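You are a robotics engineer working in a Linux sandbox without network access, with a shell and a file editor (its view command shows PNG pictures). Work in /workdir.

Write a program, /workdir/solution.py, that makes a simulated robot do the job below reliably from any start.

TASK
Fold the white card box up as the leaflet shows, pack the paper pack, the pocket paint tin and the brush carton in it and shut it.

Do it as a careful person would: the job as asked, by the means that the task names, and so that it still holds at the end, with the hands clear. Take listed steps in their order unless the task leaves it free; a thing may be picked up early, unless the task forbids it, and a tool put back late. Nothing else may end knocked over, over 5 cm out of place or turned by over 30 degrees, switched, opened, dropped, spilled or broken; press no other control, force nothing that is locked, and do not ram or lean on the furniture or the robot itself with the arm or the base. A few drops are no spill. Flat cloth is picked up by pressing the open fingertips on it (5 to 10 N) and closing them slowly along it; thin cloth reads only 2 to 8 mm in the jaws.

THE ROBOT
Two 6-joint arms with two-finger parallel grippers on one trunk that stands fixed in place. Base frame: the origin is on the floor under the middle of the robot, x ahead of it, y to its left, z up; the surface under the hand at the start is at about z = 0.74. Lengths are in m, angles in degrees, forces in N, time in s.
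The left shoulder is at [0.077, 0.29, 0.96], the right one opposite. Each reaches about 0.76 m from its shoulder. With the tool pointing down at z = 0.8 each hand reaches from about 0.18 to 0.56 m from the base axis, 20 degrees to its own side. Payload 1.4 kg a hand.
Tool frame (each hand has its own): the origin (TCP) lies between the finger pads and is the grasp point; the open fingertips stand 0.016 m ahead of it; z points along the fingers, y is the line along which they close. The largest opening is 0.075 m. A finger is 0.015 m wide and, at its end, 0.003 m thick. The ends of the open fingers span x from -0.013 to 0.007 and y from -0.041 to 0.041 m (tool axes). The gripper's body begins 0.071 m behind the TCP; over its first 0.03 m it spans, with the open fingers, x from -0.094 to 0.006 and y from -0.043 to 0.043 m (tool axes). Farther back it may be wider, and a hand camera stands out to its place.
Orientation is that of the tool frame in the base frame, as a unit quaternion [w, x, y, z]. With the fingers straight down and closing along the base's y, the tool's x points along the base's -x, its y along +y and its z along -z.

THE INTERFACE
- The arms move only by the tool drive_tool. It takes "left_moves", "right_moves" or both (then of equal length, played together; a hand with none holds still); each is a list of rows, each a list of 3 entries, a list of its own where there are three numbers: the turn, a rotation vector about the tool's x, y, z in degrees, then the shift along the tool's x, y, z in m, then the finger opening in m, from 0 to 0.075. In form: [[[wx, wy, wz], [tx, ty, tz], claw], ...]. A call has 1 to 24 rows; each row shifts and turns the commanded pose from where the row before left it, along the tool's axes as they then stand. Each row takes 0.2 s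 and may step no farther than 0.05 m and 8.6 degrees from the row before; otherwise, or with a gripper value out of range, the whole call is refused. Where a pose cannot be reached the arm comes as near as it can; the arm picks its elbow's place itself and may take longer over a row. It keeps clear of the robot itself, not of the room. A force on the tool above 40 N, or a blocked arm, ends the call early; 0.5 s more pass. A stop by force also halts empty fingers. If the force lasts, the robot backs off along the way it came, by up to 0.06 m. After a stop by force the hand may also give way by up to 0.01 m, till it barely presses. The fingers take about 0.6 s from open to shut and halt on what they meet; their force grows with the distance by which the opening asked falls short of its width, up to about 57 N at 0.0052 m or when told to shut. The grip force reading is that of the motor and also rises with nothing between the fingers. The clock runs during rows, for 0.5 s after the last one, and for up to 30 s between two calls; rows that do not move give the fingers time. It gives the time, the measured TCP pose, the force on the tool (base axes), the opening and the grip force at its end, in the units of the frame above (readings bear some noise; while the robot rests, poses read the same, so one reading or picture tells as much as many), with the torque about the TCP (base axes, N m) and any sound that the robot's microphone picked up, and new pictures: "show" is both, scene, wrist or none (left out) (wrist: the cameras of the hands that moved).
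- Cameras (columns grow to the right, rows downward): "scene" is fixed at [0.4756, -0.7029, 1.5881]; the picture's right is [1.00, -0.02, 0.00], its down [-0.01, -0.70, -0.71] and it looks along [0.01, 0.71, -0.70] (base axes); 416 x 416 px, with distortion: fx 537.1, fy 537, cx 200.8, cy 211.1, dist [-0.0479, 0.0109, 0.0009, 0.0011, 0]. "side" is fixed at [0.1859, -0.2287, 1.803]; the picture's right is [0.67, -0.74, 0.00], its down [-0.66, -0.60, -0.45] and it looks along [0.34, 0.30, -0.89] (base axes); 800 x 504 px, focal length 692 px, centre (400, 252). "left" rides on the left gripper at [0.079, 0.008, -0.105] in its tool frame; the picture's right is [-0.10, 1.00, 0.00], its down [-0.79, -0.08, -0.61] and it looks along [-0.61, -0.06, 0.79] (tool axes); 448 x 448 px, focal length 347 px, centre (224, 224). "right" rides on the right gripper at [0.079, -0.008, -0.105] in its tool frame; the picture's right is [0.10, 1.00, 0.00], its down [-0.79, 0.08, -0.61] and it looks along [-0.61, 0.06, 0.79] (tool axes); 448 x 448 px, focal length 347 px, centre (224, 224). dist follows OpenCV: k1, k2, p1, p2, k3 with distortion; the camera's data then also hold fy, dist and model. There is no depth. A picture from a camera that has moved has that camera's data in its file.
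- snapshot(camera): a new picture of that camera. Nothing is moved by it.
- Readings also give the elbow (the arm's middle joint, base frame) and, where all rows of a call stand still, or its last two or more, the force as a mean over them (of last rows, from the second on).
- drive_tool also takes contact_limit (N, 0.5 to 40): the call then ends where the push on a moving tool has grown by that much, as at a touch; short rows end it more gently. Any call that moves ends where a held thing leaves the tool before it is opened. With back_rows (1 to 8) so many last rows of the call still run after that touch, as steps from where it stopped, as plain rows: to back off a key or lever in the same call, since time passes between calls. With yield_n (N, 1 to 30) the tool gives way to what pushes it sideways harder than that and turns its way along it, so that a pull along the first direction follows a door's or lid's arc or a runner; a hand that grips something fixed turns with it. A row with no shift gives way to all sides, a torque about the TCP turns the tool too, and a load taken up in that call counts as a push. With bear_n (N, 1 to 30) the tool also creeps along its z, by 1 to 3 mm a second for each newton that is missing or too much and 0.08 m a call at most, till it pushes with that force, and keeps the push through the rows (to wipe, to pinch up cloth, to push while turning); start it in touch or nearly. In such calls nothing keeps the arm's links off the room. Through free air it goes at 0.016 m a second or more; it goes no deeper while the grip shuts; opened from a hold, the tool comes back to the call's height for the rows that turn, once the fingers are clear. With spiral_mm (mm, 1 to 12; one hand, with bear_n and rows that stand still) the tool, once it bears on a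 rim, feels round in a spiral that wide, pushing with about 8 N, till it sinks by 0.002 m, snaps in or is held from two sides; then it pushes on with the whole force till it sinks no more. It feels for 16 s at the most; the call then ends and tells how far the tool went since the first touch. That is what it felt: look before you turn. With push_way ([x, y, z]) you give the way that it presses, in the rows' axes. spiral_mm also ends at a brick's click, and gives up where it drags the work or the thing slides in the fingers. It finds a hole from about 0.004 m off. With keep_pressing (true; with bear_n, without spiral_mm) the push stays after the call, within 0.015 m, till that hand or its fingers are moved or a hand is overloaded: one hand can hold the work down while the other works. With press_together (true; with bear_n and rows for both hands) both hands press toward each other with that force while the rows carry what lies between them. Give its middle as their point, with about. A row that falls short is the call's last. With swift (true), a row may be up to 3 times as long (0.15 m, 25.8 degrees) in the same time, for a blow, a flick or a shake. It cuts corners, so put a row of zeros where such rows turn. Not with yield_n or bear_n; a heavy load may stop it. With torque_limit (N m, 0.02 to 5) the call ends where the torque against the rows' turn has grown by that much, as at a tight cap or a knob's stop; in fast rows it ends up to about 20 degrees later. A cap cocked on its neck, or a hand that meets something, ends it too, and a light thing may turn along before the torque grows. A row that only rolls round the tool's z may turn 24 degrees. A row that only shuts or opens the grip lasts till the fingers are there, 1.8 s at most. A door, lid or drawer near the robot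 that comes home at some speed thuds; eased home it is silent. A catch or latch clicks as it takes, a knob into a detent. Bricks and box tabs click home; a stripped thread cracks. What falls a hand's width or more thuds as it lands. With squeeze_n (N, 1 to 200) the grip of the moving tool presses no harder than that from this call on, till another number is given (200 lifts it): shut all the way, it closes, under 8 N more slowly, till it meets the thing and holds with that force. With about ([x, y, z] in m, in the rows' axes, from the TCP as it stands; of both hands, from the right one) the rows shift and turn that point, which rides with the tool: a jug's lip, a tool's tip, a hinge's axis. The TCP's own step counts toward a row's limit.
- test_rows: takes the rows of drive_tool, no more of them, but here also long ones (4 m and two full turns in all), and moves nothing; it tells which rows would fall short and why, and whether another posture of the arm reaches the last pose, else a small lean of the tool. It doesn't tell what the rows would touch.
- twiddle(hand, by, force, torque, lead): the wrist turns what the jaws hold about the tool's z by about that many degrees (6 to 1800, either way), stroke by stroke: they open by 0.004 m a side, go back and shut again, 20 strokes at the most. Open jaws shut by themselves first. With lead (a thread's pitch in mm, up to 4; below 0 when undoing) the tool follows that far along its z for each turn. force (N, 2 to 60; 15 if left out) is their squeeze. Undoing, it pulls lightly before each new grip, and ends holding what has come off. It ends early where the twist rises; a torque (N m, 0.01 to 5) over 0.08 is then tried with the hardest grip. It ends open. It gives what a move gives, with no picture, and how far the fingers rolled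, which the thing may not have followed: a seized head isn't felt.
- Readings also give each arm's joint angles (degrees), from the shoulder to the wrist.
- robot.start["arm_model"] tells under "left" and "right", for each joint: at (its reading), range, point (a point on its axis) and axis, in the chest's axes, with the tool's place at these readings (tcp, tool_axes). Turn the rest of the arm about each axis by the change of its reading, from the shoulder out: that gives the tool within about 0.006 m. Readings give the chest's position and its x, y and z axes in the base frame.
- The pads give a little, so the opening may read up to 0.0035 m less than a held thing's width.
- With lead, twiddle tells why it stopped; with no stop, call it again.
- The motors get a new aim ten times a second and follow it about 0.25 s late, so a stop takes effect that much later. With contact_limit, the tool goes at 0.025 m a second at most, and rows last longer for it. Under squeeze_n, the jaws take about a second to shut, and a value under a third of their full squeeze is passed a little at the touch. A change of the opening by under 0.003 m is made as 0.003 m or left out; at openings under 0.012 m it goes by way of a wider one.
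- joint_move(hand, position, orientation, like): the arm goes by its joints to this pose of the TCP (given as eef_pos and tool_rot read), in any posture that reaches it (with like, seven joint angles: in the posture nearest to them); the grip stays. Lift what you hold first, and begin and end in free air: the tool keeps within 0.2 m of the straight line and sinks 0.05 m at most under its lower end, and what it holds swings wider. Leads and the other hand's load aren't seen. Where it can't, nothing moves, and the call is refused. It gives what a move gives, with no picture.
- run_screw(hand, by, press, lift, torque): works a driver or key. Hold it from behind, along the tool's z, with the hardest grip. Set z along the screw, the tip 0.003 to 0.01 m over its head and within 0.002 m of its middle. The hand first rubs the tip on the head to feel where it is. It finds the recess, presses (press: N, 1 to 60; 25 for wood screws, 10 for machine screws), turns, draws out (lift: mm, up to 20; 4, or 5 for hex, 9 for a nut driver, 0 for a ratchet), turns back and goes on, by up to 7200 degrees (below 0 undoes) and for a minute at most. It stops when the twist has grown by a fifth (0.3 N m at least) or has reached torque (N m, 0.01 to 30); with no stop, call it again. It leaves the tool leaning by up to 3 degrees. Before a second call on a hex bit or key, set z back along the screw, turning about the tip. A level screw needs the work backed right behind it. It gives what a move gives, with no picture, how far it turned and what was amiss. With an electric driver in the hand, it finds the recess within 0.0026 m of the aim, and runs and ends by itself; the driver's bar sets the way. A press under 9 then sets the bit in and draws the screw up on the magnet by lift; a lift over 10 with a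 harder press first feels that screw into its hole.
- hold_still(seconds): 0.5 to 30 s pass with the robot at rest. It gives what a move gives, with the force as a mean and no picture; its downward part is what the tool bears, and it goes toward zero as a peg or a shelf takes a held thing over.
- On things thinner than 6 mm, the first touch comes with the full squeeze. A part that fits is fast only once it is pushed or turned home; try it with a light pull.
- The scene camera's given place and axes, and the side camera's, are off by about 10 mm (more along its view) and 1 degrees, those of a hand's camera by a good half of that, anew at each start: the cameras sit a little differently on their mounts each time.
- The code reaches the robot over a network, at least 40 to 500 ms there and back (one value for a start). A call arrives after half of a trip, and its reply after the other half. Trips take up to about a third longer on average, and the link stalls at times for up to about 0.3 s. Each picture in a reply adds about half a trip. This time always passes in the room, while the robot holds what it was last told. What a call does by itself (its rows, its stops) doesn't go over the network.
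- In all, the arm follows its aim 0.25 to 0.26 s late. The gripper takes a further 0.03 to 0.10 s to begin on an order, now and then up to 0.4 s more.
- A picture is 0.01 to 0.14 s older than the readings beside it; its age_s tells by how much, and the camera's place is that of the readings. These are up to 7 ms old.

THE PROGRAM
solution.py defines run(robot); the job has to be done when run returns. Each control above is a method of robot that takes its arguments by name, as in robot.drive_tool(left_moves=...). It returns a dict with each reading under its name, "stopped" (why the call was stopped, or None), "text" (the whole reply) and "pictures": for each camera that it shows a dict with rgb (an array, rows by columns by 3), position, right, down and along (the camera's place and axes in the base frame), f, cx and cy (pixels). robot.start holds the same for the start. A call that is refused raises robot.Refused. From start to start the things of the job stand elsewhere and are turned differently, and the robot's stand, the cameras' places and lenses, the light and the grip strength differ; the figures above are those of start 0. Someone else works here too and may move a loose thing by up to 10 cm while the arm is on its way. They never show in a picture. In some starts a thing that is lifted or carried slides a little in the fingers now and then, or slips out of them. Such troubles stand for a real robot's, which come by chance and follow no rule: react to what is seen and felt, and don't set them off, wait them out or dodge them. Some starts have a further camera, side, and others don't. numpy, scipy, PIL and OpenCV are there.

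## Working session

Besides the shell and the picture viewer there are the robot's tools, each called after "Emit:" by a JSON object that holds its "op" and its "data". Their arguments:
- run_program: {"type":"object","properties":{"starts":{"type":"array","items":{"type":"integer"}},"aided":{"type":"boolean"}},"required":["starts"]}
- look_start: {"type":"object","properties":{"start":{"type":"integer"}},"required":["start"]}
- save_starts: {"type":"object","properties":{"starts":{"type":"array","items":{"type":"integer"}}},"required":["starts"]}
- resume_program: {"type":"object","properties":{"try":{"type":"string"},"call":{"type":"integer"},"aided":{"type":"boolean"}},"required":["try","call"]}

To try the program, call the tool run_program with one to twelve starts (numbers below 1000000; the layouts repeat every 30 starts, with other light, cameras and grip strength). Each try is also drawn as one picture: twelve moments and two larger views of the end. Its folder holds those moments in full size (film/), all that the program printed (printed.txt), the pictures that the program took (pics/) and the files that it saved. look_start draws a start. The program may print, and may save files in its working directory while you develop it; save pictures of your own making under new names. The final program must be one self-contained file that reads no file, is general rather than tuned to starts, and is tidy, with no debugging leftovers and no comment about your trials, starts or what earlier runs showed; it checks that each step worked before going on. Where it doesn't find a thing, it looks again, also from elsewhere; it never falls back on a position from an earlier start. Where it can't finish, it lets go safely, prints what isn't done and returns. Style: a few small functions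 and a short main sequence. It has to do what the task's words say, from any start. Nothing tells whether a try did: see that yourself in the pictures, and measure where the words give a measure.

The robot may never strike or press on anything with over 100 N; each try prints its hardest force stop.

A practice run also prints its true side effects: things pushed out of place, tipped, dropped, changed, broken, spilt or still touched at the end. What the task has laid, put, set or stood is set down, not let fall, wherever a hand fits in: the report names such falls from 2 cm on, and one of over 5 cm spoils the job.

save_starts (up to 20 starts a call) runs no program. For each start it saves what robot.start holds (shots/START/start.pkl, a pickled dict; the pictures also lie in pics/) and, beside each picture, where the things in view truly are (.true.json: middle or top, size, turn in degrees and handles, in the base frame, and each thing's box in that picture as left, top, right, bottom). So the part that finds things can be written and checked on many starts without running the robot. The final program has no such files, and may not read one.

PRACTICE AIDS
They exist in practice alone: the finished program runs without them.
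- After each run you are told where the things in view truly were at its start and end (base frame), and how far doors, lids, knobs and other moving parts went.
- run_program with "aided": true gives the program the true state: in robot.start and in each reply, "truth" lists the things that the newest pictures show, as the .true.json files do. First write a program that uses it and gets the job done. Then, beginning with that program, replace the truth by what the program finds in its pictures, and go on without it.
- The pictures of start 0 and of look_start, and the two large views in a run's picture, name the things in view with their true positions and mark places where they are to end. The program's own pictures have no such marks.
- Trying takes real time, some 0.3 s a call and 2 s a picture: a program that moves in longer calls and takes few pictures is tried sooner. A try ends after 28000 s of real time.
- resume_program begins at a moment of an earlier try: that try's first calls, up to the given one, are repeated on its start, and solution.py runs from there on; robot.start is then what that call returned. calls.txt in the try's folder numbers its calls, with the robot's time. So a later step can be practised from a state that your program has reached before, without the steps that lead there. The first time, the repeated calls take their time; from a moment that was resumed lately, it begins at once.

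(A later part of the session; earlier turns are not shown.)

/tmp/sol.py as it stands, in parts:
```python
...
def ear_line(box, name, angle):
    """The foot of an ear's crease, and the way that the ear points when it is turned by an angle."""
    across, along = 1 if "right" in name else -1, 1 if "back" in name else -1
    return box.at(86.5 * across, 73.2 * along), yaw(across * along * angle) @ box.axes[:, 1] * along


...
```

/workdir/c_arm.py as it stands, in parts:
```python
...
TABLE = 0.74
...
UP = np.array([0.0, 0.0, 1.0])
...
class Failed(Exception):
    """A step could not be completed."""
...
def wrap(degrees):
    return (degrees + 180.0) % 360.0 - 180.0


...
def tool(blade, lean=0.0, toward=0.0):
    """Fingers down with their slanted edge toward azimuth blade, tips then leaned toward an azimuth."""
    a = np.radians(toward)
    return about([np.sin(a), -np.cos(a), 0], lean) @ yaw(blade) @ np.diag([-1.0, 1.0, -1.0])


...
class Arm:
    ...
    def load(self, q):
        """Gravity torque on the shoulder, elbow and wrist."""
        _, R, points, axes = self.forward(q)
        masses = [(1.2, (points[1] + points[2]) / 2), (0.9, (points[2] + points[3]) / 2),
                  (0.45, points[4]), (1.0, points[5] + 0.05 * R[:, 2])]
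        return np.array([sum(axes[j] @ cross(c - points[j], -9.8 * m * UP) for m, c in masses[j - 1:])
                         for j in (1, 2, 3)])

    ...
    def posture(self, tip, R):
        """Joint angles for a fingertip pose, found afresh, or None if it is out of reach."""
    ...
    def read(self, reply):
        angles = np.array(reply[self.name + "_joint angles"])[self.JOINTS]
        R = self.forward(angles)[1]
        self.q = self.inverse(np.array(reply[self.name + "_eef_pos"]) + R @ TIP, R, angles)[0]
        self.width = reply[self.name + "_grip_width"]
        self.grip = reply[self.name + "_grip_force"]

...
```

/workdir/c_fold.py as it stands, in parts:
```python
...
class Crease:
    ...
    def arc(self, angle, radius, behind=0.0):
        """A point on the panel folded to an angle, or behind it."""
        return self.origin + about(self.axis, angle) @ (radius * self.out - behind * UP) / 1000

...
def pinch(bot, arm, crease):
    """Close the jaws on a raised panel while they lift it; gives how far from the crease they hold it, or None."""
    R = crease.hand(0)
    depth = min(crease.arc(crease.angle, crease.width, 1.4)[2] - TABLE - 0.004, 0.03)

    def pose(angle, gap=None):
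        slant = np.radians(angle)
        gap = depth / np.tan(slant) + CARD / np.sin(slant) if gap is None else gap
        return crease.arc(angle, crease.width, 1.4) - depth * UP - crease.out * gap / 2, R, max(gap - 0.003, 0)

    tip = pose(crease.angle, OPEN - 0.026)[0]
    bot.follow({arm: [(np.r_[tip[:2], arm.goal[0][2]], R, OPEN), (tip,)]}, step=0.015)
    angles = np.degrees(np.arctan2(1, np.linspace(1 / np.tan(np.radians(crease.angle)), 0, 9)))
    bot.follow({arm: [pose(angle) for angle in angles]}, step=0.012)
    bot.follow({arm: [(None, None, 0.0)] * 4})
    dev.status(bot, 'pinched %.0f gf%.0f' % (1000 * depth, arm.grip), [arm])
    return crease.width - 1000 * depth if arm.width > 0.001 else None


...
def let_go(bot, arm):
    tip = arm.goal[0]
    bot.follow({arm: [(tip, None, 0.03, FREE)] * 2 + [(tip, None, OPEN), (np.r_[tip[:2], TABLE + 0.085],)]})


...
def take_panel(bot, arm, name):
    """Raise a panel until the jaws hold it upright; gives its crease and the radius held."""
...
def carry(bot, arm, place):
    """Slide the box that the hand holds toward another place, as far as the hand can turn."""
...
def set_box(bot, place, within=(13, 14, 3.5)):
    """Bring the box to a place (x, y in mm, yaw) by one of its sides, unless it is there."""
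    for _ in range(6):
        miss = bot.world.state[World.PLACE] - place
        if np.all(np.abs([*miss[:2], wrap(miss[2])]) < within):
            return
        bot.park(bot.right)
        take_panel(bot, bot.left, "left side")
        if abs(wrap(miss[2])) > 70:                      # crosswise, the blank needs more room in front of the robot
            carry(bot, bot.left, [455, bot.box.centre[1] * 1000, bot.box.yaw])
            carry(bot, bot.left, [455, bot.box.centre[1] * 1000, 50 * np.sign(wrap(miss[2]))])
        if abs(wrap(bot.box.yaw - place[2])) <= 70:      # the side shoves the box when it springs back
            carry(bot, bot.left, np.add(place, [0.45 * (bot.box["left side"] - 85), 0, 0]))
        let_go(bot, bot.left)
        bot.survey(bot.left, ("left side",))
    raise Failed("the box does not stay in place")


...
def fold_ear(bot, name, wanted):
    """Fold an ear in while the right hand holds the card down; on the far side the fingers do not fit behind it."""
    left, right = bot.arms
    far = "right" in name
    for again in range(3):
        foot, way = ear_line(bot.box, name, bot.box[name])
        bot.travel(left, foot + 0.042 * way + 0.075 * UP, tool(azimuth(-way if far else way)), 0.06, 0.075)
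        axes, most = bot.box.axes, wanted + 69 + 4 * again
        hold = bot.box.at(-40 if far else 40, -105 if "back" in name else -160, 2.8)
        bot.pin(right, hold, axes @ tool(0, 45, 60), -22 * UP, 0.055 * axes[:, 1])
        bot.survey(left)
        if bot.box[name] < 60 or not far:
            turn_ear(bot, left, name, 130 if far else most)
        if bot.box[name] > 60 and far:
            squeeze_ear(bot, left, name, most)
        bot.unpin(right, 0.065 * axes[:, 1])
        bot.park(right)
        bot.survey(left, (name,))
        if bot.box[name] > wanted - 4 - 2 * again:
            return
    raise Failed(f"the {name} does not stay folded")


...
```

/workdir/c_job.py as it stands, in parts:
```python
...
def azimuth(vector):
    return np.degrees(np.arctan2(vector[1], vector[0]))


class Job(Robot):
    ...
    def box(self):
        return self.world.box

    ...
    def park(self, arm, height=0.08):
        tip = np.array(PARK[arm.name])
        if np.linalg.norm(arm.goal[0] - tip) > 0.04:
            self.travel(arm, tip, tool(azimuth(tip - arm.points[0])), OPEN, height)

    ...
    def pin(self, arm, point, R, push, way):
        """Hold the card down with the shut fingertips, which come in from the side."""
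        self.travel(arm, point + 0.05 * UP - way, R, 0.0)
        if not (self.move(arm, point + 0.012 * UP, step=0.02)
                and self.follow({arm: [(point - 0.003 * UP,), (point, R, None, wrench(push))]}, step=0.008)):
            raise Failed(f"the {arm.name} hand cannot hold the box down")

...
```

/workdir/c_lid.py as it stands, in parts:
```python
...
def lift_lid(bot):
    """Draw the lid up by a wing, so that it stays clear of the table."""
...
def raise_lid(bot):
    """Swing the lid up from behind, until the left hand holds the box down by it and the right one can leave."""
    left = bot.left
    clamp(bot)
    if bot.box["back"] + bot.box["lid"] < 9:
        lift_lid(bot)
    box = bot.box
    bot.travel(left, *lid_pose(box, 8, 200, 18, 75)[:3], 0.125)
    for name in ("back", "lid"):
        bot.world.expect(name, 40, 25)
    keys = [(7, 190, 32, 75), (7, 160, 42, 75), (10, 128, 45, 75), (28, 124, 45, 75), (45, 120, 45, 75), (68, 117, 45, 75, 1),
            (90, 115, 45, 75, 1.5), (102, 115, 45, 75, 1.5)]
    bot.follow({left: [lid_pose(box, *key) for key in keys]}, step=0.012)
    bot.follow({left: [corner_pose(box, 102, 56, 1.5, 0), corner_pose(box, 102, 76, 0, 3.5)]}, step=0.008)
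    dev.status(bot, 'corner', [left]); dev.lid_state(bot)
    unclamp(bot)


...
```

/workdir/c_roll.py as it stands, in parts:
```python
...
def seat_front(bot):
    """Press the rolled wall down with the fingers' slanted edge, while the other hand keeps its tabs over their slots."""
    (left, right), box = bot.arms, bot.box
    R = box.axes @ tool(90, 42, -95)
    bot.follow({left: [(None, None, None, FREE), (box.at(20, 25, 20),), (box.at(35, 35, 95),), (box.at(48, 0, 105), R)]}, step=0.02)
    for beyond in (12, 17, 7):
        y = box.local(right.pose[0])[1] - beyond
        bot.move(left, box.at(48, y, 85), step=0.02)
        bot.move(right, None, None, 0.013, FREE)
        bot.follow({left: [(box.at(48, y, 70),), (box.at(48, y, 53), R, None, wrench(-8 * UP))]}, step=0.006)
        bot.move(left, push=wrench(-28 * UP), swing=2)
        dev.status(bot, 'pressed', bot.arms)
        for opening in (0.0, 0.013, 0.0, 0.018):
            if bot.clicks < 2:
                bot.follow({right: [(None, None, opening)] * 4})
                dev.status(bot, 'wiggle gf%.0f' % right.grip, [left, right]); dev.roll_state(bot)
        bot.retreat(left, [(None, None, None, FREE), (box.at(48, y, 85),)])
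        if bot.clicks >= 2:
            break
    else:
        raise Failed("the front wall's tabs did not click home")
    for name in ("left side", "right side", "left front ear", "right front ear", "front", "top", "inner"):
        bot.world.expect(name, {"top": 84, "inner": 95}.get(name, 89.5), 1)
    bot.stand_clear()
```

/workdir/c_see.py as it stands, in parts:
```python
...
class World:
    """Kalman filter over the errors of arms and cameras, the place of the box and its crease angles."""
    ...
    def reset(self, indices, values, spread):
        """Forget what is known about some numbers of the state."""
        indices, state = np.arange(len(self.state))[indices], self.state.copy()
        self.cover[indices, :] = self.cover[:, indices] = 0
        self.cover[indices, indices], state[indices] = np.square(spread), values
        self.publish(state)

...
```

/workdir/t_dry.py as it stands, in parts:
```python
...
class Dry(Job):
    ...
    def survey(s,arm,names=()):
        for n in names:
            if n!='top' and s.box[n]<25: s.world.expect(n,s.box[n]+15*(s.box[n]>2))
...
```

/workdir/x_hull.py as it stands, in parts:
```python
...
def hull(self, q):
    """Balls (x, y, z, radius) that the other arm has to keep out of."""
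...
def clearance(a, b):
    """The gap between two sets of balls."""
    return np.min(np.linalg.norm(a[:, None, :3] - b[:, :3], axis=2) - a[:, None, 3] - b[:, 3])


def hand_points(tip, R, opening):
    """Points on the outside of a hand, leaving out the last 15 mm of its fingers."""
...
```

```bash
cd /workdir && cat t_dry.py t_i.py dev.py sm.py mk.sh build.py
```

```text
"""ideal dry run: reach, arm clearance and body guard"""
import sys,pickle,io,contextlib as C
import c_main as M,c_fold,c_lid,c_item,c_roll,dev
from c_main import *
from x_hull import hull,clearance,hand_points
for n in('status','check','prised','item','lid_state','save','roll_state'): setattr(dev,n,lambda *a,**k:None)
LOG=[];dev.say=lambda *a:LOG.append('limit %s %s'%(a[1],a[3])) if a[0]=='at limit' and a[3]>0.002 else None
class L:
    start=pickle.load(open('shots/18/start.pkl','rb'));Refused=KeyError
    def hold_still(s,**k):pass
class Dry(Job):
    def play(s,tracks,holding=False,**o):
        for k in range(max(map(len,tracks.values()))):
            for a,t in tracks.items():
                a.aim,a.opening,a.push=t[min(k,len(t)-1)];a.q=a.aim;a.width=max(a.opening,s.thick if a is s.left else s.thick+0.005*(s.thick<0.01))
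            s.rows+=1;s.clicks=2
            if k%3: continue
            s.gap=min(s.gap,clearance(*[hull(a,a.q) for a in s.arms]))
            for a in tracks:
                p=hand_points(*a.pose,a.opening);p=p[p[:,2]<0.85]
                if len(p): s.near=min(s.near,p[:,0].min())
        return True
    def survey(s,arm,names=()):
        for n in names:
            if n!='top' and s.box[n]<25: s.world.expect(n,s.box[n]+15*(s.box[n]>2))
    def picture(s,n): return None
import os
if os.getenv('V'): dev.status=lambda bot,t='',a=None:(bot.gap<0.025 and print(t,'%.0f'%(1000*bot.gap)),setattr(bot,'gap',9))
c_lid.lid_swing=lambda b:180
c_lid.lid_angle=lambda *a:152
def trial(place,verbose=True):
    bot=Dry(L());bot.place=np.array(place,float);bot.thick=0.003;bot.clicks=2;bot.rows=0;bot.gap=bot.near=9
    bot.world.reset(World.PLACE,place,1);bot.stand_clear();out=[]
    steps=[*[(n[0]+'S',fold_panel,bot.left,n,78,145) for n in("right side","left side")],*[(n[0]+n.split()[1][0]+'E',fold_ear,f"{n} ear",a) for n,a in(("left back",92),("right back",92),("right front",86),("left front",86))],("inner",fold_inner),("roll",fold_front),("lid",fold_lid),("shut",shut)]
    for name,f,*a in steps:
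        bot.gap=bot.near=9;LOG.clear();e=''
        try: f(bot,*a)
        except Failed as x:
            import traceback;e='FAIL '+str(x)+' @'+'>'.join(t.name for t in traceback.extract_tb(x.__traceback__)[1:4]);bot.stand_clear()
        if e or LOG or bot.gap<0.022 or bot.near<0.18: out.append('%s[%s gap%.0f x%.0f %s]'%(name,e,1000*bot.gap,1000*bot.near,max(LOG,default='')))
    print(place,bot.rows,*out,flush=True)
if __name__=='__main__':
    for a in sys.argv[1:]: trial(eval(a))
from x_tips import *
from x_hull import *
class K: start=pickle.load(open('shots/18/start.pkl','rb'))
bot=Job(K());L,Rt=bot.arms
for place in((408,197,-1),(395,183,2.5),(435,211,-4.5),(435,183,2.5)):
    bot.world.reset(World.PLACE,place,1);box=bot.box
    H=hull(Rt,Rt.posture(*clamp_pose(box,-73,26,0,0)[:2]))
    for blade in(-90,90):
      out=[]
      for angle,lean in((55,45),(75,45),(75,35),(75,25),(85,35),(85,25)):
        q=L.posture(box.at(82.1,*lid_point(angle,105,20)),about(box.axes[:,0],lean)@box.axes@tool(blade))
        out.append(None if q is None else (angle,lean,round(1000*clearance(hull(L,q),H))))
      print(place,blade,out)
"""Development hooks; every line that mentions dev is stripped from the final program."""
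import pickle, os, sys, time, numpy as np, cv2
np.set_printoptions(precision=3,suppress=True,linewidth=200)
SHORT={'left side':'L','right side':'R','left back ear':'LB','right back ear':'RB','left front ear':'LF','right front ear':'RF','back wall':'back','front wall':'front','wall top':'top','inner wall':'inner','lid':'lid','lid flap':'flap','left lid wing':'LW','right lid wing':'RW','pocket paint tin':'paint tin'}
KEY={'left side':'L','right side':'R','left back ear':'LB','right back ear':'RB','left front ear':'LF','right front ear':'RF','left wing':'LW','right wing':'RW'}
RESUME=None;ONCE=False;UNTIL=None;NOSIDE=False;note='';T0=time.time()
START=int(os.getcwd().split('start')[-1]) if 'start' in os.getcwd() else -1
class Link:
    def __init__(s,robot,n=0):
        s.r=robot;s.start=robot.start;s.Refused=robot.Refused;s.n=n;s.truth={};s.seen={};s.note(robot.start)
        if NOSIDE: s.start['pictures'].pop('side',None)
        if START>=0: sys.stdout=open('log.txt','w',buffering=1)
    def note(s,r):
        for t in r.get('truth') or []:
            k=t['name'].replace('white card box ','');k=SHORT.get(k,k);s.truth[k]=t;s.seen[k]=s.n
    def __getattr__(s,name):
        def call(**kw):
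            s.n+=1;r=getattr(s.r,name)(**kw);s.note(r)
            if r['stopped']: print('  STOP',s.n,r['stopped'][:110])
            for l in r['text'].split('\n'):
                if any(w in l for w in('short','sound','heard','click','thud','out of reach')): print('  !',s.n,l[:200])
            return r
        return call
    def angles(s):
        old=s.__dict__.setdefault('old',{});new={k:t['now'] for k,t in s.truth.items() if 'now' in t and abs(t['now']-old.get(k,0))>2.5};old.update(new)
        return ' '.join('%s=%.0f'%x for x in new.items())
def say(*a): print('  ',*a)
def draw(w,p):
    px,n,free,_,_=w.linearise(p,w.state);im=p.rgb[...,::-1].copy()
    for u,k,f in zip(px,n,free):
        cv2.line(im,tuple(np.rint(u*16).astype(int)),tuple(np.rint((u+2*k)*16).astype(int)),(0,0,255) if f else (255,0,0),1,cv2.LINE_AA,4)
    return im
def save(bot):
    w=bot.world
    pickle.dump(([a.__dict__ for a in bot.arms],{k:v for k,v in bot.__dict__.items() if k not in('link','left','right','arms','reply','world','items')},[i.__dict__ for i in bot.items],bot.link.truth,w.state,w.cover),open(f'state_{bot.link.n}.pkl','wb'));print('saved at',bot.link.n)
def restore(bot,run,n):
    A,extra,I,truth,x,P=pickle.load(open(f'/workdir/runs/{run}/state_{n}.pkl','rb'))
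    for a,d in zip(bot.arms,A): a.__dict__.update({'adrift':True,**d})
    for a,d in zip(bot.items,I): a.centre,a.yaw=d['centre'],d['yaw']
    NOSIDE and extra.pop('fixed');bot.__dict__.update(extra);bot.world.cover=P;bot.world.publish(x)
    bot.link.n=n;bot.link.seen={**{k:0 for k in truth},**{k:n for k in bot.link.truth}};bot.link.truth={**truth,**bot.link.truth};bot.link.angles()
def resume(bot,steps):
    names=[s[0] for s in steps]
    if UNTIL: steps=steps[:[UNTIL in n for n in names].index(True)+1]+[('stop',lambda bot:None)]
    if RESUME:
        restore(bot,*RESUME);steps=steps[names.index(bot.stage):]
    return steps
def stage(bot,name):
    bot.stage=name;print('==',name,'t=%.0f real=%.0f'%(bot.reply.get('time',0),time.time()-T0),end=' ');save(bot)
def felt(a):
    G=a.give(a.q)[:,:3];e=getattr(a,'sent',a.q)-a.q;W=1/np.array([0.35,1.25,0.8,0.55,0.7,0.6])
    return np.linalg.lstsq(G*W[:,None],e*W,rcond=None)[0]
def error(bot):
    c=bot.box.centre;x=bot.link.truth.get('white card box')
    return '' if not x else '| %.0f %.0f %.0f t%s'%(1000*(x['centre'][0]-c[0]),1000*(x['centre'][1]-c[1]),(x['yaw']-bot.box.yaw+180)%360-180,x['tilt'])
def status(bot,t='',arms=None):
    L=bot.link;c,B=bot.box.centre,bot.box.axes
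    i=lambda v:','.join('%.0f'%k for k in v)
    f=lambda a:'%s(%s)F(%s)g%.0f'%(a.name[0],i(1000*B.T@(a.pose[0]-c)),i(B.T@felt(a)),1000*a.width)
    print(L.n,t,*[f(a) for a in arms or []],L.angles(),error(bot))
def true_angle(bot,n): return bot.link.truth.get(KEY.get(n,n),{}).get('now',np.nan)
def leaned(bot,a,c):
    z=a.pose[1][:,2];return np.degrees(np.arctan2(z@c.out,-z[2]))
def prised(bot,arm,crease):
    print('  prise',note,'lean %.0f g%.0f/%.0f gf%.0f'%(leaned(bot,arm,crease),1000*arm.width,1000*arm.opening,arm.grip),[true_angle(bot,n) for n in crease.creases],'guess %.0f'%bot.box[crease.name])
def check(bot,pictures,names,shares):
    from c_box import NAMES
    w=bot.world
    print(bot.link.n,'see',*['%s %.0f/%.0f'%(KEY.get(n,n),bot.box[n],true_angle(bot,n)) for n in names],'at %.0f %.0f %.0f'%tuple(w.state[w.PLACE]),np.round(shares,1) if min(shares)<0.6 else '',error(bot))
    for p in pictures: cv2.imwrite('see_%03d_%s.jpg'%(bot.link.n,p.name),draw(w,p))
    pickle.dump((pictures,w.state,w.cover,names,[true_angle(bot,n) for n in NAMES]),open('see_%03d.pkl'%bot.link.n,'wb'))
def item(bot,it,found):
    t=bot.link.truth.get(it.name)
    print(bot.link.n,it.name,'found' if found else 'NOT FOUND','%.0f %.0f %.0f score %.2f'%(*1000*it.centre[:2],it.yaw,it.score),'' if not t else '| %.0f %.0f %.0f z%.0f t%s'%(*1000*(t['centre']-it.centre)[:2],(t['yaw']-it.yaw+90)%180-90,1000*t['centre'][2]-740,t['tilt']))
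def lid_state(bot):
    L=bot.link
    if 'white card box' in L.truth: print('     ',*['%s%s %.0f'%(k,'' if L.seen[k]>=L.n-1 else '?',L.truth[k]['now']) for k in('back','lid','flap','LW','RW') if k in L.truth])
def roll_state(bot):
    L=bot.link
    if 'white card box' in L.truth: print('     ',*['%s%s %.1f'%(k,'' if L.seen[k]>=L.n else '?',L.truth[k]['now']) for k in('front','top','inner') if k in L.truth])
JOINTS=[]
def joints(bot):
    with open('joints.pkl','ab') as f: pickle.dump((bot.link.n,[(a.aim,getattr(a,'sent',a.aim),a.q,a.heading,a.push,a.width,a.grip,bot.reply[a.name+'_ft_force']) for a in bot.arms]),f)
SPOIL=[]
def spoil(n):
    if n in SPOIL: SPOIL.remove(n);print('SPOILT',n);return True
import sys,re,glob
for d in sorted(glob.glob('runs/%s_*'%sys.argv[1])):
    print('##',d[5:]);L=open(d+'/log.txt').read().split('\n');cur=None;cnt={};last=''
    def flush():
        if cur: print(cur,' '.join('%s×%d'%x if x[1]>1 else x[0] for x in cnt.items()),'>',last)
    for l in L:
        if l.startswith('=='):
            flush();m=re.match(r'== (.*) t=(\d+) real=(\d+) saved at (\d+)',l);cur='@%s %s:'%(m[4],re.sub(r'^\w+ (in )?the ','',m[1]));cnt={};last=''
        elif re.search(r'Trouble|Not done|STOP(?!.*left the tool)|  ! |NOT FOUND|Traceback|Error|at limit.* 0\.00[3-9]|The box is',l): print('    ',l.strip()[:150])
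        else:
            m=re.match(r'\s*\d* ?(prise|pinched|carried|bent|crushed|turned|squeezed|wiggle|pressed|towed|picked|set down)',l)
            if m: cnt[m[1]]=cnt.get(m[1],0)+1
            if ' see ' in l or ' found ' in l: last=l.split(' ',2)[2]
    flush()
    t=open(d+'/printed.txt').read().strip()
    if t: print(t[-700:])
#!/bin/bash
# usage: mk.sh "dev statements"
cat > /workdir/solution.py <<F
import sys
sys.path.insert(0,'/workdir')
import dev
$1
from c_main import run
F
"""concatenate the parts into the final program"""
import re,sys
HEAD='''"""Fold a flat card blank into a box, pack three things into it and shut the lid, with two soft arms.

A Kalman filter fits a folding model of the blank to the cameras' pictures. It tracks where the box lies, how far
each crease is folded and how the arms' readings err, and all motions are planned from that model.
"""
'''
out=[HEAD]
for name in 'arm box see job fold roll item lid main'.split():
    lines=[l for l in open(f'c_{name}.py').read().split('\n') if not re.search(r'^from c_\w+ import|\bdev\.|import dev|# dev',l)]
    out.append('\n'.join(lines).strip('\n')+'\n\n\n')
s=''.join(out).rstrip('\n')+'\n'
open(sys.argv[1] if len(sys.argv)>1 else 'solution.py','w').write(s)
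print(len(s.split('\n')),'lines; longest',max(map(len,s.split('\n'))))
compile(s,'solution.py','exec')
```

```bash
cd /workdir && cat x_hull.py && grep -n "== shut" -A 45 runs/105_start104/log.txt | cut -c1-170; grep -n "== shut" -A 30 runs/104_start104/printed.txt | head; cat runs/104_start104/printed.txt | tail -8
```

```text
from c_arm import *
def hull(self, q):
    """Balls (x, y, z, radius) that the other arm has to keep out of."""
    tip, R, points, axes = self.forward(q)
    body, wrist = tip + R @ [-0.046, 0, -0.12], tip + R @ [-0.046, 0, -0.182]
    shoulder, elbow, cuff = (points[j] + axes[j] * ((wrist - points[j]) @ axes[j]) for j in (1, 2, 3))
    rods = [(tip, tip + R @ [-0.03, 0, -0.08], 0.02), (body, wrist, 0.047), (wrist, cuff, 0.045),
            (wrist - 0.04 * axes[4], wrist + 0.04 * axes[4], 0.045), (cuff, elbow, 0.047), (elbow, shoulder, 0.045),
            (body, tip + R @ [0.095, 0, -0.115], 0.02)]
    return np.array([[*p, radius] for a, b, radius in rods for p in np.linspace(a, b, 7)])


def clearance(a, b):
    """The gap between two sets of balls."""
    return np.min(np.linalg.norm(a[:, None, :3] - b[:, :3], axis=2) - a[:, None, 3] - b[:, 3])


def hand_points(tip, R, opening):
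    """Points on the outside of a hand, leaving out the last 15 mm of its fingers."""
    points = []
    for depth in (15, 22, 29, 36, 43, 50, 55, 59, 75, 90, 120):
        blade = np.interp(depth, [0, 28, 50, 55, 59], [10, 30, 52, 66, 98])
        half = 500 * opening + 3 + 0.2 * depth if depth < 80 else 45
        points += [(-b, y, -depth) for b in np.linspace(-7, blade, 2 + int(blade / 9)) for y in (-half, half)]
    points += [(x, y, z) for x in (40, 65, 95) for y in (-18, 18) for z in (-105, -135)]
    return tip + np.array(points) @ R.T / 1000


Trouble: the flap is not to be seen
Trouble: the flap is not to be seen
Trouble: the flap is not to be seen
Not done: shut the box
```

```bash
cd /workdir && cat runs/105_start102/log.txt | cut -c1-170 | head -50
```

```text
== find the blank t=0 real=0 saved at 0
8 see at 332 105 -3  | 10 10 0 t0
10 see at 333 108 -3  | 9 7 0 t0
12 see at 332 109 -3  | 10 6 0 t0
14 see at 331 111 -3  | 11 4 0 t0
   edge 0.25 [408. 197.  -1.]
== make room for folding t=28 real=22 saved at 14
17 see L -0/0 at 330 112 -3  | 12 3 0 t0
  ! 18 left hand out of reach, approached as far as the arm can: row 3 (row 3: the arm would meet the robot's body; short by 0.014 m and 0.0 degrees)
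  ! 19 left hand out of reach, approached as far as the arm can: row 9 (row 9: the arm would meet the robot's body; short by 0.006 m and 0.0 degrees)
  prise 54/68 gf0 z76 lean -7 g54/53 gf0 [0.0] guess 3
26 see L 0/0 at 331 112 -3  | 11 3 0 t0
  ! 27 left hand out of reach, approached as far as the arm can: row 3 (row 3: the arm would meet the robot's body; short by 0.015 m and 0.0 degrees)
  ! 28 left hand out of reach, approached as far as the arm can: row 10 (row 10: the arm would meet the robot's body; short by 0.004 m and 0.0 degrees)
  prise 57/68 gf0 z70 lean 9 g40/40 gf0 [0.0] guess 3
36 see L -0/0 at 331 112 -3  | 11 3 0 t0
  ! 37 left hand out of reach, approached as far as the arm can: row 3 (row 3: the arm would meet the robot's body; short by 0.015 m and 0.0 degrees)
  ! 38 left hand out of reach, approached as far as the arm can: row 10 (row 10: the arm would meet the robot's body; short by 0.005 m and 0.0 degrees)
  prise 56/68 gf0 z71 lean -7 g56/53 gf0 [0.0] guess 3
45 see L 0/0 at 331 112 -3  | 11 3 0 t0
  ! 46 left hand out of reach, approached as far as the arm can: row 3 (row 3: the arm would meet the robot's body; short by 0.017 m and 0.0 degrees)
  ! 47 left hand out of reach, approached as far as the arm can: row 9 (row 9: the arm would meet the robot's body; short by 0.004 m and 0.0 degrees)
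  prise 56/68 gf0 z75 lean -7 g56/53 gf0 [0.0] guess 3
54 see L 0/0 at 332 112 -3  | 10 3 0 t0
  ! 55 left hand out of reach, approached as far as the arm can: row 3 (row 3: the arm would meet the robot's body; short by 0.015 m and 0.0 degrees)
  ! 56 left hand out of reach, approached as far as the arm can: row 9 (row 9: the arm would meet the robot's body; short by 0.004 m and 0.0 degrees)
  prise 54/68 gf0 z75 lean -7 g54/53 gf0 [0.0] guess 3
63 see L 0/0 at 332 112 -3  | 10 3 0 t0
  ! 64 left hand out of reach, approached as far as the arm can: row 3 (row 3: the arm would meet the robot's body; short by 0.015 m and 0.0 degrees)
  ! 65 left hand out of reach, approached as far as the arm can: row 9 (row 9: the arm would meet the robot's body; short by 0.005 m and 0.0 degrees)
  prise 53/68 gf0 z82 lean -9 g53/53 gf0 [0.0] guess 3
72 see L 0/0 at 332 112 -3  | 10 3 0 t0
  ! 73 left hand out of reach, approached as far as the arm can: row 3 (row 3: the arm would meet the robot's body; short by 0.015 m and 0.0 degrees)
  ! 74 left hand out of reach, approached as far as the arm can: row 9 (row 9: the arm would meet the robot's body; short by 0.004 m and 0.0 degrees)
  prise 54/68 gf0 z73 lean -7 g54/53 gf0 [0.0] guess 3
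81 see L -0/0 at 332 112 -3  | 10 3 0 t0
  ! 82 left hand out of reach, approached as far as the arm can: row 3 (row 3: the arm would meet the robot's body; short by 0.016 m and 0.0 degrees)
  ! 83 left hand out of reach, approached as far as the arm can: row 9 (row 9: the arm would meet the robot's body; short by 0.004 m and 0.0 degrees)
  prise 53/68 gf0 z73 lean -6 g53/53 gf0 [0.0] guess 3
Trouble: the left side does not come up
Not done: make room for folding, fold the right side, fold the left side, fold the left back ear, fold the right back ear, fold the right front ear, fold the left front e
```

```bash
cd /workdir && grep -n "== fold the left front" -A 14 runs/105_start104/log.txt | cut -c1-250; sed -n 210,217p runs/105_start104/calls.txt | cut -c1-200; V=1 python3 t_dry.py 417,197,-1 435,183,2.5 395,183,2.5 2>&1 | tail -30
```

```text
59:== fold the left front ear t=388 real=412 saved at 199
60-203 see L 77/78 at 399 203 4  | 11 2 -0 t0
61-206 pinched 30 gf38 l(-88,28,22)F(-0,1,4)g2 L=90 R=75 RF=89 | 9 2 -0 t1
62-207 carried l(-76,28,22)F(-0,1,5)g2  | 19 -6 -5 t1
63-210 see L 78/78 at 407 195 -0  | 10 2 -1 t0
64-  ! 215 right hand out of reach, approached as far as the arm can: row 5 (row 5: the arm would meet the other arm; short by 0.004 m and 0.0 degrees)
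65-Trouble: the right hand cannot hold the box down
66-Not done: fold the left front ear, crease the inner wall, roll in the front wall, fold the wings and flap, pack the paper pack, pack the paint tin, pack the brush carton, shut the box
210 414.8 s snapshot
211 421.3 s drive_tool
212 422.6 s drive_tool
213 427.2 s drive_tool
214 428.6 s drive_tool
215 430.2 s drive_tool
216 431.8 s drive_tool
217 433.0 s drive_tool
turned 15
turned 20
pressed 13
(417, 197, -1) 2340
turned 15
ear 20
turned 19
pressed 13
(435, 183, 2.5) 2340
turned 15
ear 21
turned 19
pressed 13
(395, 183, 2.5) 2330
```

```bash
cd /workdir && cat > t_j.py <<'E'
import pickle
from c_main import *
from x_hull import *
class K: start=pickle.load(open('shots/18/start.pkl','rb'))
bot=Job(K());L,Rt=bot.arms
places=((408,197,-1),(395,183,2.5),(435,211,-4.5),(435,183,2.5),(395,211,2.5),(435,211,2.5))
for name,most in(("left back ear",169),("right back ear",169),("right front ear",163),("left front ear",163)):
    far="right" in name
    HL=[]
    for place in places:
        bot.world.reset(World.PLACE,place,1);box=bot.box;hs=[]
        for ang,h in [(0,0.075)]+[(a,0.027) for a in np.linspace(0,130 if far else most,8)]+[(90,0.077)]:
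            foot,way=ear_line(box,name,ang)
            q=L.posture(foot+0.042*way+h*UP,tool(azimuth(-way if far else way)))
            if q is not None: hs.append(hull(L,q))
        if far:
          for ang in (70,120,most):
            half=np.radians(90-ang/2);foot,way=ear_line(box,name,90+ang/2)
            q=L.posture(foot+(0.036*np.cos(half)-0.005)*way+0.022*UP,tool(azimuth(-way)))
            if q is not None: hs.append(hull(L,q))
        HL.append(np.concatenate(hs))
    res=[]
    for X,Y,lean,tw,blade in itertools.product((-40,-60) if far else (40,60),(-105,-115) if 'back' in name else (-160,-170),(45,52),(50,60,70,80),(0,)):
        g=9;m=999
        for place,H in zip(places,HL):
            bot.world.reset(World.PLACE,place,1);box=bot.box
            for dz,dy in((2.8,0),(15,0),(53,-55)):
                q=Rt.posture(box.at(X,Y+dy,dz),box.axes@tool(blade,lean,tw))
                if q is None: g=-9;break
                g=min(g,clearance(hull(Rt,q),H));m=min(m,(q-Rt.low).min(),(Rt.high-q).min())
        low=hand_points(box.at(X,Y,2.8),box.axes@tool(blade,lean,tw),0)[:,2].min()-TABLE
        if g>-9: res.append((round(g*1000),X,Y,lean,tw,round(m),round(1000*low)))
    print(name,[r for r in res if abs(r[1])==40 and r[2] in(-105,-160) and r[3:5]==(45,60)]);print('  ',sorted(res)[::-1][:14])
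E
python3 t_j.py
```

```text
left back ear [(101, 40, -105, 45, 60, 59, 7)]
   [(133, 60, -115, 52, 80, 41, 6), (129, 60, -115, 52, 70, 50, 6), (125, 60, -115, 52, 60, 58, 5), (125, 40, -115, 52, 80, 44, 6), (125, 40, -115, 52, 70, 51, 6), (124, 60, -105, 52, 80, 39, 6), (122, 60, -115, 45, 80, 33, 8), (121, 40, -115, 45, 80, 43, 8), (120, 60, -105, 52, 70, 51, 6), (119, 40, -105, 52, 80, 45, 6), (119, 40, -105, 52, 70, 52, 6), (119, 40, -115, 52, 60, 59, 5), (118, 60, -115, 45, 70, 46, 8), (118, 40, -115, 45, 70, 54, 8)]
right back ear [(100, -40, -105, 45, 60, 48, 7)]
   [(126, -60, -115, 52, 80, 47, 6), (126, -60, -115, 52, 70, 42, 6), (126, -60, -115, 52, 60, 36, 5), (125, -60, -115, 52, 50, 33, 5), (120, -40, -115, 52, 70, 46, 6), (120, -40, -115, 52, 60, 41, 5), (120, -60, -105, 52, 70, 43, 6), (119, -40, -115, 52, 50, 37, 5), (119, -60, -105, 52, 60, 37, 5), (118, -40, -115, 52, 80, 46, 6), (118, -60, -105, 52, 50, 34, 5), (118, -60, -115, 45, 60, 42, 7), (117, -60, -105, 52, 80, 47, 6), (116, -60, -115, 45, 70, 47, 8)]
right front ear [(9, -40, -160, 45, 60, 41, 7)]
   [(47, -60, -170, 52, 50, 26, 5), (43, -60, -170, 52, 60, 30, 5), (41, -60, -160, 52, 50, 27, 5), (38, -60, -170, 52, 70, 36, 6), (36, -60, -160, 52, 60, 31, 5), (35, -60, -170, 52, 80, 43, 6), (33, -40, -170, 52, 50, 30, 5), (33, -60, -170, 45, 50, 32, 7), (31, -40, -170, 52, 60, 35, 5), (31, -60, -160, 52, 70, 37, 6), (30, -40, -170, 52, 70, 40, 6), (29, -60, -170, 45, 60, 36, 7), (28, -40, -170, 52, 80, 42, 6), (28, -60, -160, 45, 50, 33, 7)]
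left front ear [(16, 40, -160, 45, 60, 60, 7)]
   [(57, 60, -170, 52, 80, 41, 6), (55, 60, -170, 52, 70, 46, 6), (53, 40, -170, 52, 70, 47, 6), (52, 40, -170, 52, 80, 41, 6), (49, 60, -160, 52, 80, 41, 6), (48, 60, -160, 52, 70, 47, 6), (45, 60, -170, 52, 60, 54, 5), (45, 40, -160, 52, 80, 42, 6), (45, 40, -160, 52, 70, 47, 6), (44, 60, -170, 45, 80, 44, 8), (42, 60, -170, 45, 70, 52, 8), (39, 40, -170, 45, 80, 48, 8), (39, 40, -170, 45, 70, 53, 8), (37, 60, -160, 52, 60, 55, 5)]
```

```bash
cd /workdir && grep -l "other arm" runs/0[7-9]*/log.txt runs/1*/log.txt | while read f; do echo $f; grep -B2 -A1 "other arm" $f | cut -c1-170 | head -8; done | tail -50
```

```text
runs/105_start104/log.txt
207 carried l(-76,28,22)F(-0,1,5)g2  | 19 -6 -5 t1
210 see L 78/78 at 407 195 -0  | 10 2 -1 t0
  ! 215 right hand out of reach, approached as far as the arm can: row 5 (row 5: the arm would meet the other arm; short by 0.004 m and 0.0 degrees)
Trouble: the right hand cannot hold the box down
```

```bash
cd /workdir && python3 - <<'E'
import pickle,json,glob,numpy as np
for s in range(30):
    T={}
    for f in glob.glob(f'shots/{s}/pics/*.true.json'):
        d=json.load(open(f))
        for t in (d if isinstance(d,list) else d.get('things',[])): T[t['name']]=t
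    b=T['white card box'];o=[(k,t) for k,t in T.items() if 'white card' not in k and k not in('paper pack','pocket paint tin','brush carton') and 'centre' in t and t['centre'][1]>0.3]
    print(s,np.round(b['centre'][:2],2),round(b['yaw']),[(k[:14],*np.round(t['centre'][:2],2).tolist()) for k,t in o][:3])
print(T.keys())
E
```

```text
0 [0.48 0.13] 18 []
1 [0.44 0.17] 2 []
2 [0.55 0.29] 35 []
3 [0.45 0.22] 25 []
4 [0.44 0.2 ] 10 []
5 [0.39 0.19] 7 []
6 [0.4  0.08] 2 []
7 [0.44 0.29] 141 []
8 [0.44 0.18] 10 []
9 [0.42 0.24] 24 []
10 [0.39 0.19] -25 []
11 [0.42 0.15] -10 []
12 [0.34 0.12] -3 []
13 [0.43 0.24] -1 []
14 [0.5  0.07] 23 []
15 [0.42 0.22] 12 []
16 [0.46 0.3 ] -6 []
17 [0.52 0.15] 15 []
18 [0.42 0.08] 0 []
19 [0.34 0.16] 6 []
20 [0.51 0.09] 24 []
21 [0.49 0.14] -24 []
22 [0.5  0.03] 20 []
23 [0.47 0.13] -13 []
24 [0.55 0.14] 18 []
25 [0.54 0.15] 38 []
26 [0.5  0.26] 9 []
27 [0.5  0.18] -33 []
28 [0.46 0.15] 5 []
29 [0.4  0.17] 13 []
dict_keys(['white card box', 'paper pack', 'white card box inside', 'pocket paint tin', 'brush carton', 'white card box left side', 'white card box back wall', 'white card box front wall', 'white card box left back ear', 'white card box left front ear', 'white card box wall top', 'white card box right side', 'white card box inner wall', 'white card box right back ear', 'white card box right front ear', 'white card box lid'])
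```

```bash
cd /workdir && python3 - <<'E'
import re
s=open('c_fold.py').read()
old=s[s.index('        bot.park(bot.right)\n        take_panel(bot, bot.left, "left side")'):s.index('    raise Failed("the box does not stay in place")')]
new='''        side, outward = ("left side", -1) if bot.box.at(-136, 30)[0] > 0.245 else ("right side", 1)
        bot.park(bot.right)
        take_panel(bot, bot.left, side)
        if abs(wrap(miss[2])) > 70:                      # crosswise, the blank needs more room in front of the robot
            carry(bot, bot.left, [455, bot.box.centre[1] * 1000, bot.box.yaw])
            carry(bot, bot.left, [455, bot.box.centre[1] * 1000, 50 * np.sign(wrap(miss[2]))])
        if abs(wrap(bot.box.yaw - place[2])) <= 70:      # the side shoves the box when it springs back
            carry(bot, bot.left, np.add(place, [0.45 * outward * (85 - bot.box[side]), 0, 0]))
        let_go(bot, bot.left)
        bot.survey(bot.left, (side,))
'''
s=s.replace(old,new)
s=s.replace('''    depth = min(crease.arc(crease.angle, crease.width, 1.4)[2] - TABLE - 0.004, 0.03)
''','''    depth = min(crease.arc(crease.angle, crease.width, 1.4)[2] - TABLE - 0.004, 0.03 if bot.box["front"] < 80 else 0.022)
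''') if False else s
s=s.replace('''        hold = bot.box.at(-40 if far else 40, -105 if "back" in name else -160, 2.8)
        bot.pin(right, hold, axes @ tool(0, 45, 60), -22 * UP, 0.055 * axes[:, 1])
''','''        x, y, lean = (40, -105, 45) if "back" in name else (55, -168, 50)
        bot.pin(right, bot.box.at(-x if far else x, y, 2.8), axes @ tool(0, lean, 58 if far else 70), -22 * UP, 0.055 * axes[:, 1])
''')
s=s.replace('''    depth = min(crease.arc(crease.angle, crease.width, 1.4)[2] - TABLE - 0.004, 0.03)
''','''    floor = 0.028 if "side" in crease.name and bot.box["front"] > 80 else 0.004      # stay above what is packed
    depth = min(crease.arc(crease.angle, crease.width, 1.4)[2] - TABLE - floor, 0.03)
''')
open('c_fold.py','w').write(s)
s=open('c_lid.py').read()
s=s.replace('''    if bot.box["back"] + bot.box["lid"] < 9:
        lift_lid(bot)
''','''    bot.place[1] = 140                       # the left hand needs room behind the lid
    if bot.box["back"] + bot.box["lid"] < 9:
        carry(bot, bot.right, bot.place)
        lift_lid(bot)
''')
open('c_lid.py','w').write(s)
E
for p in 408,197,-1 435,211,-4.5 395,183,2.5 395,211,-4.5 435,183,2.5; do V=1 python3 t_dry.py $p | tr '\n' ';' & done; wait; nproc
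```

```text
pressed 13;(395, 183, 2.5) 2333;pressed 13;(408, 197, -1) 2344;pressed 13;(435, 183, 2.5) 2344;pressed 13;(435, 211, -4.5) 2354;pressed 13;(395, 211, -4.5) 2352 rfE[ gap131 x176 ] lid[ gap136 x178 ] shut[ gap142 x178 ];2
```

```bash
cd /workdir && sed -i 's/box.at(48, /box.at(56, /g' c_roll.py && V=1 python3 t_dry.py 435,211,2.5 | tr '\n' ';'; ./mk.sh ""
```

```text
pressed 15;(435, 211, 2.5) 2359;
```

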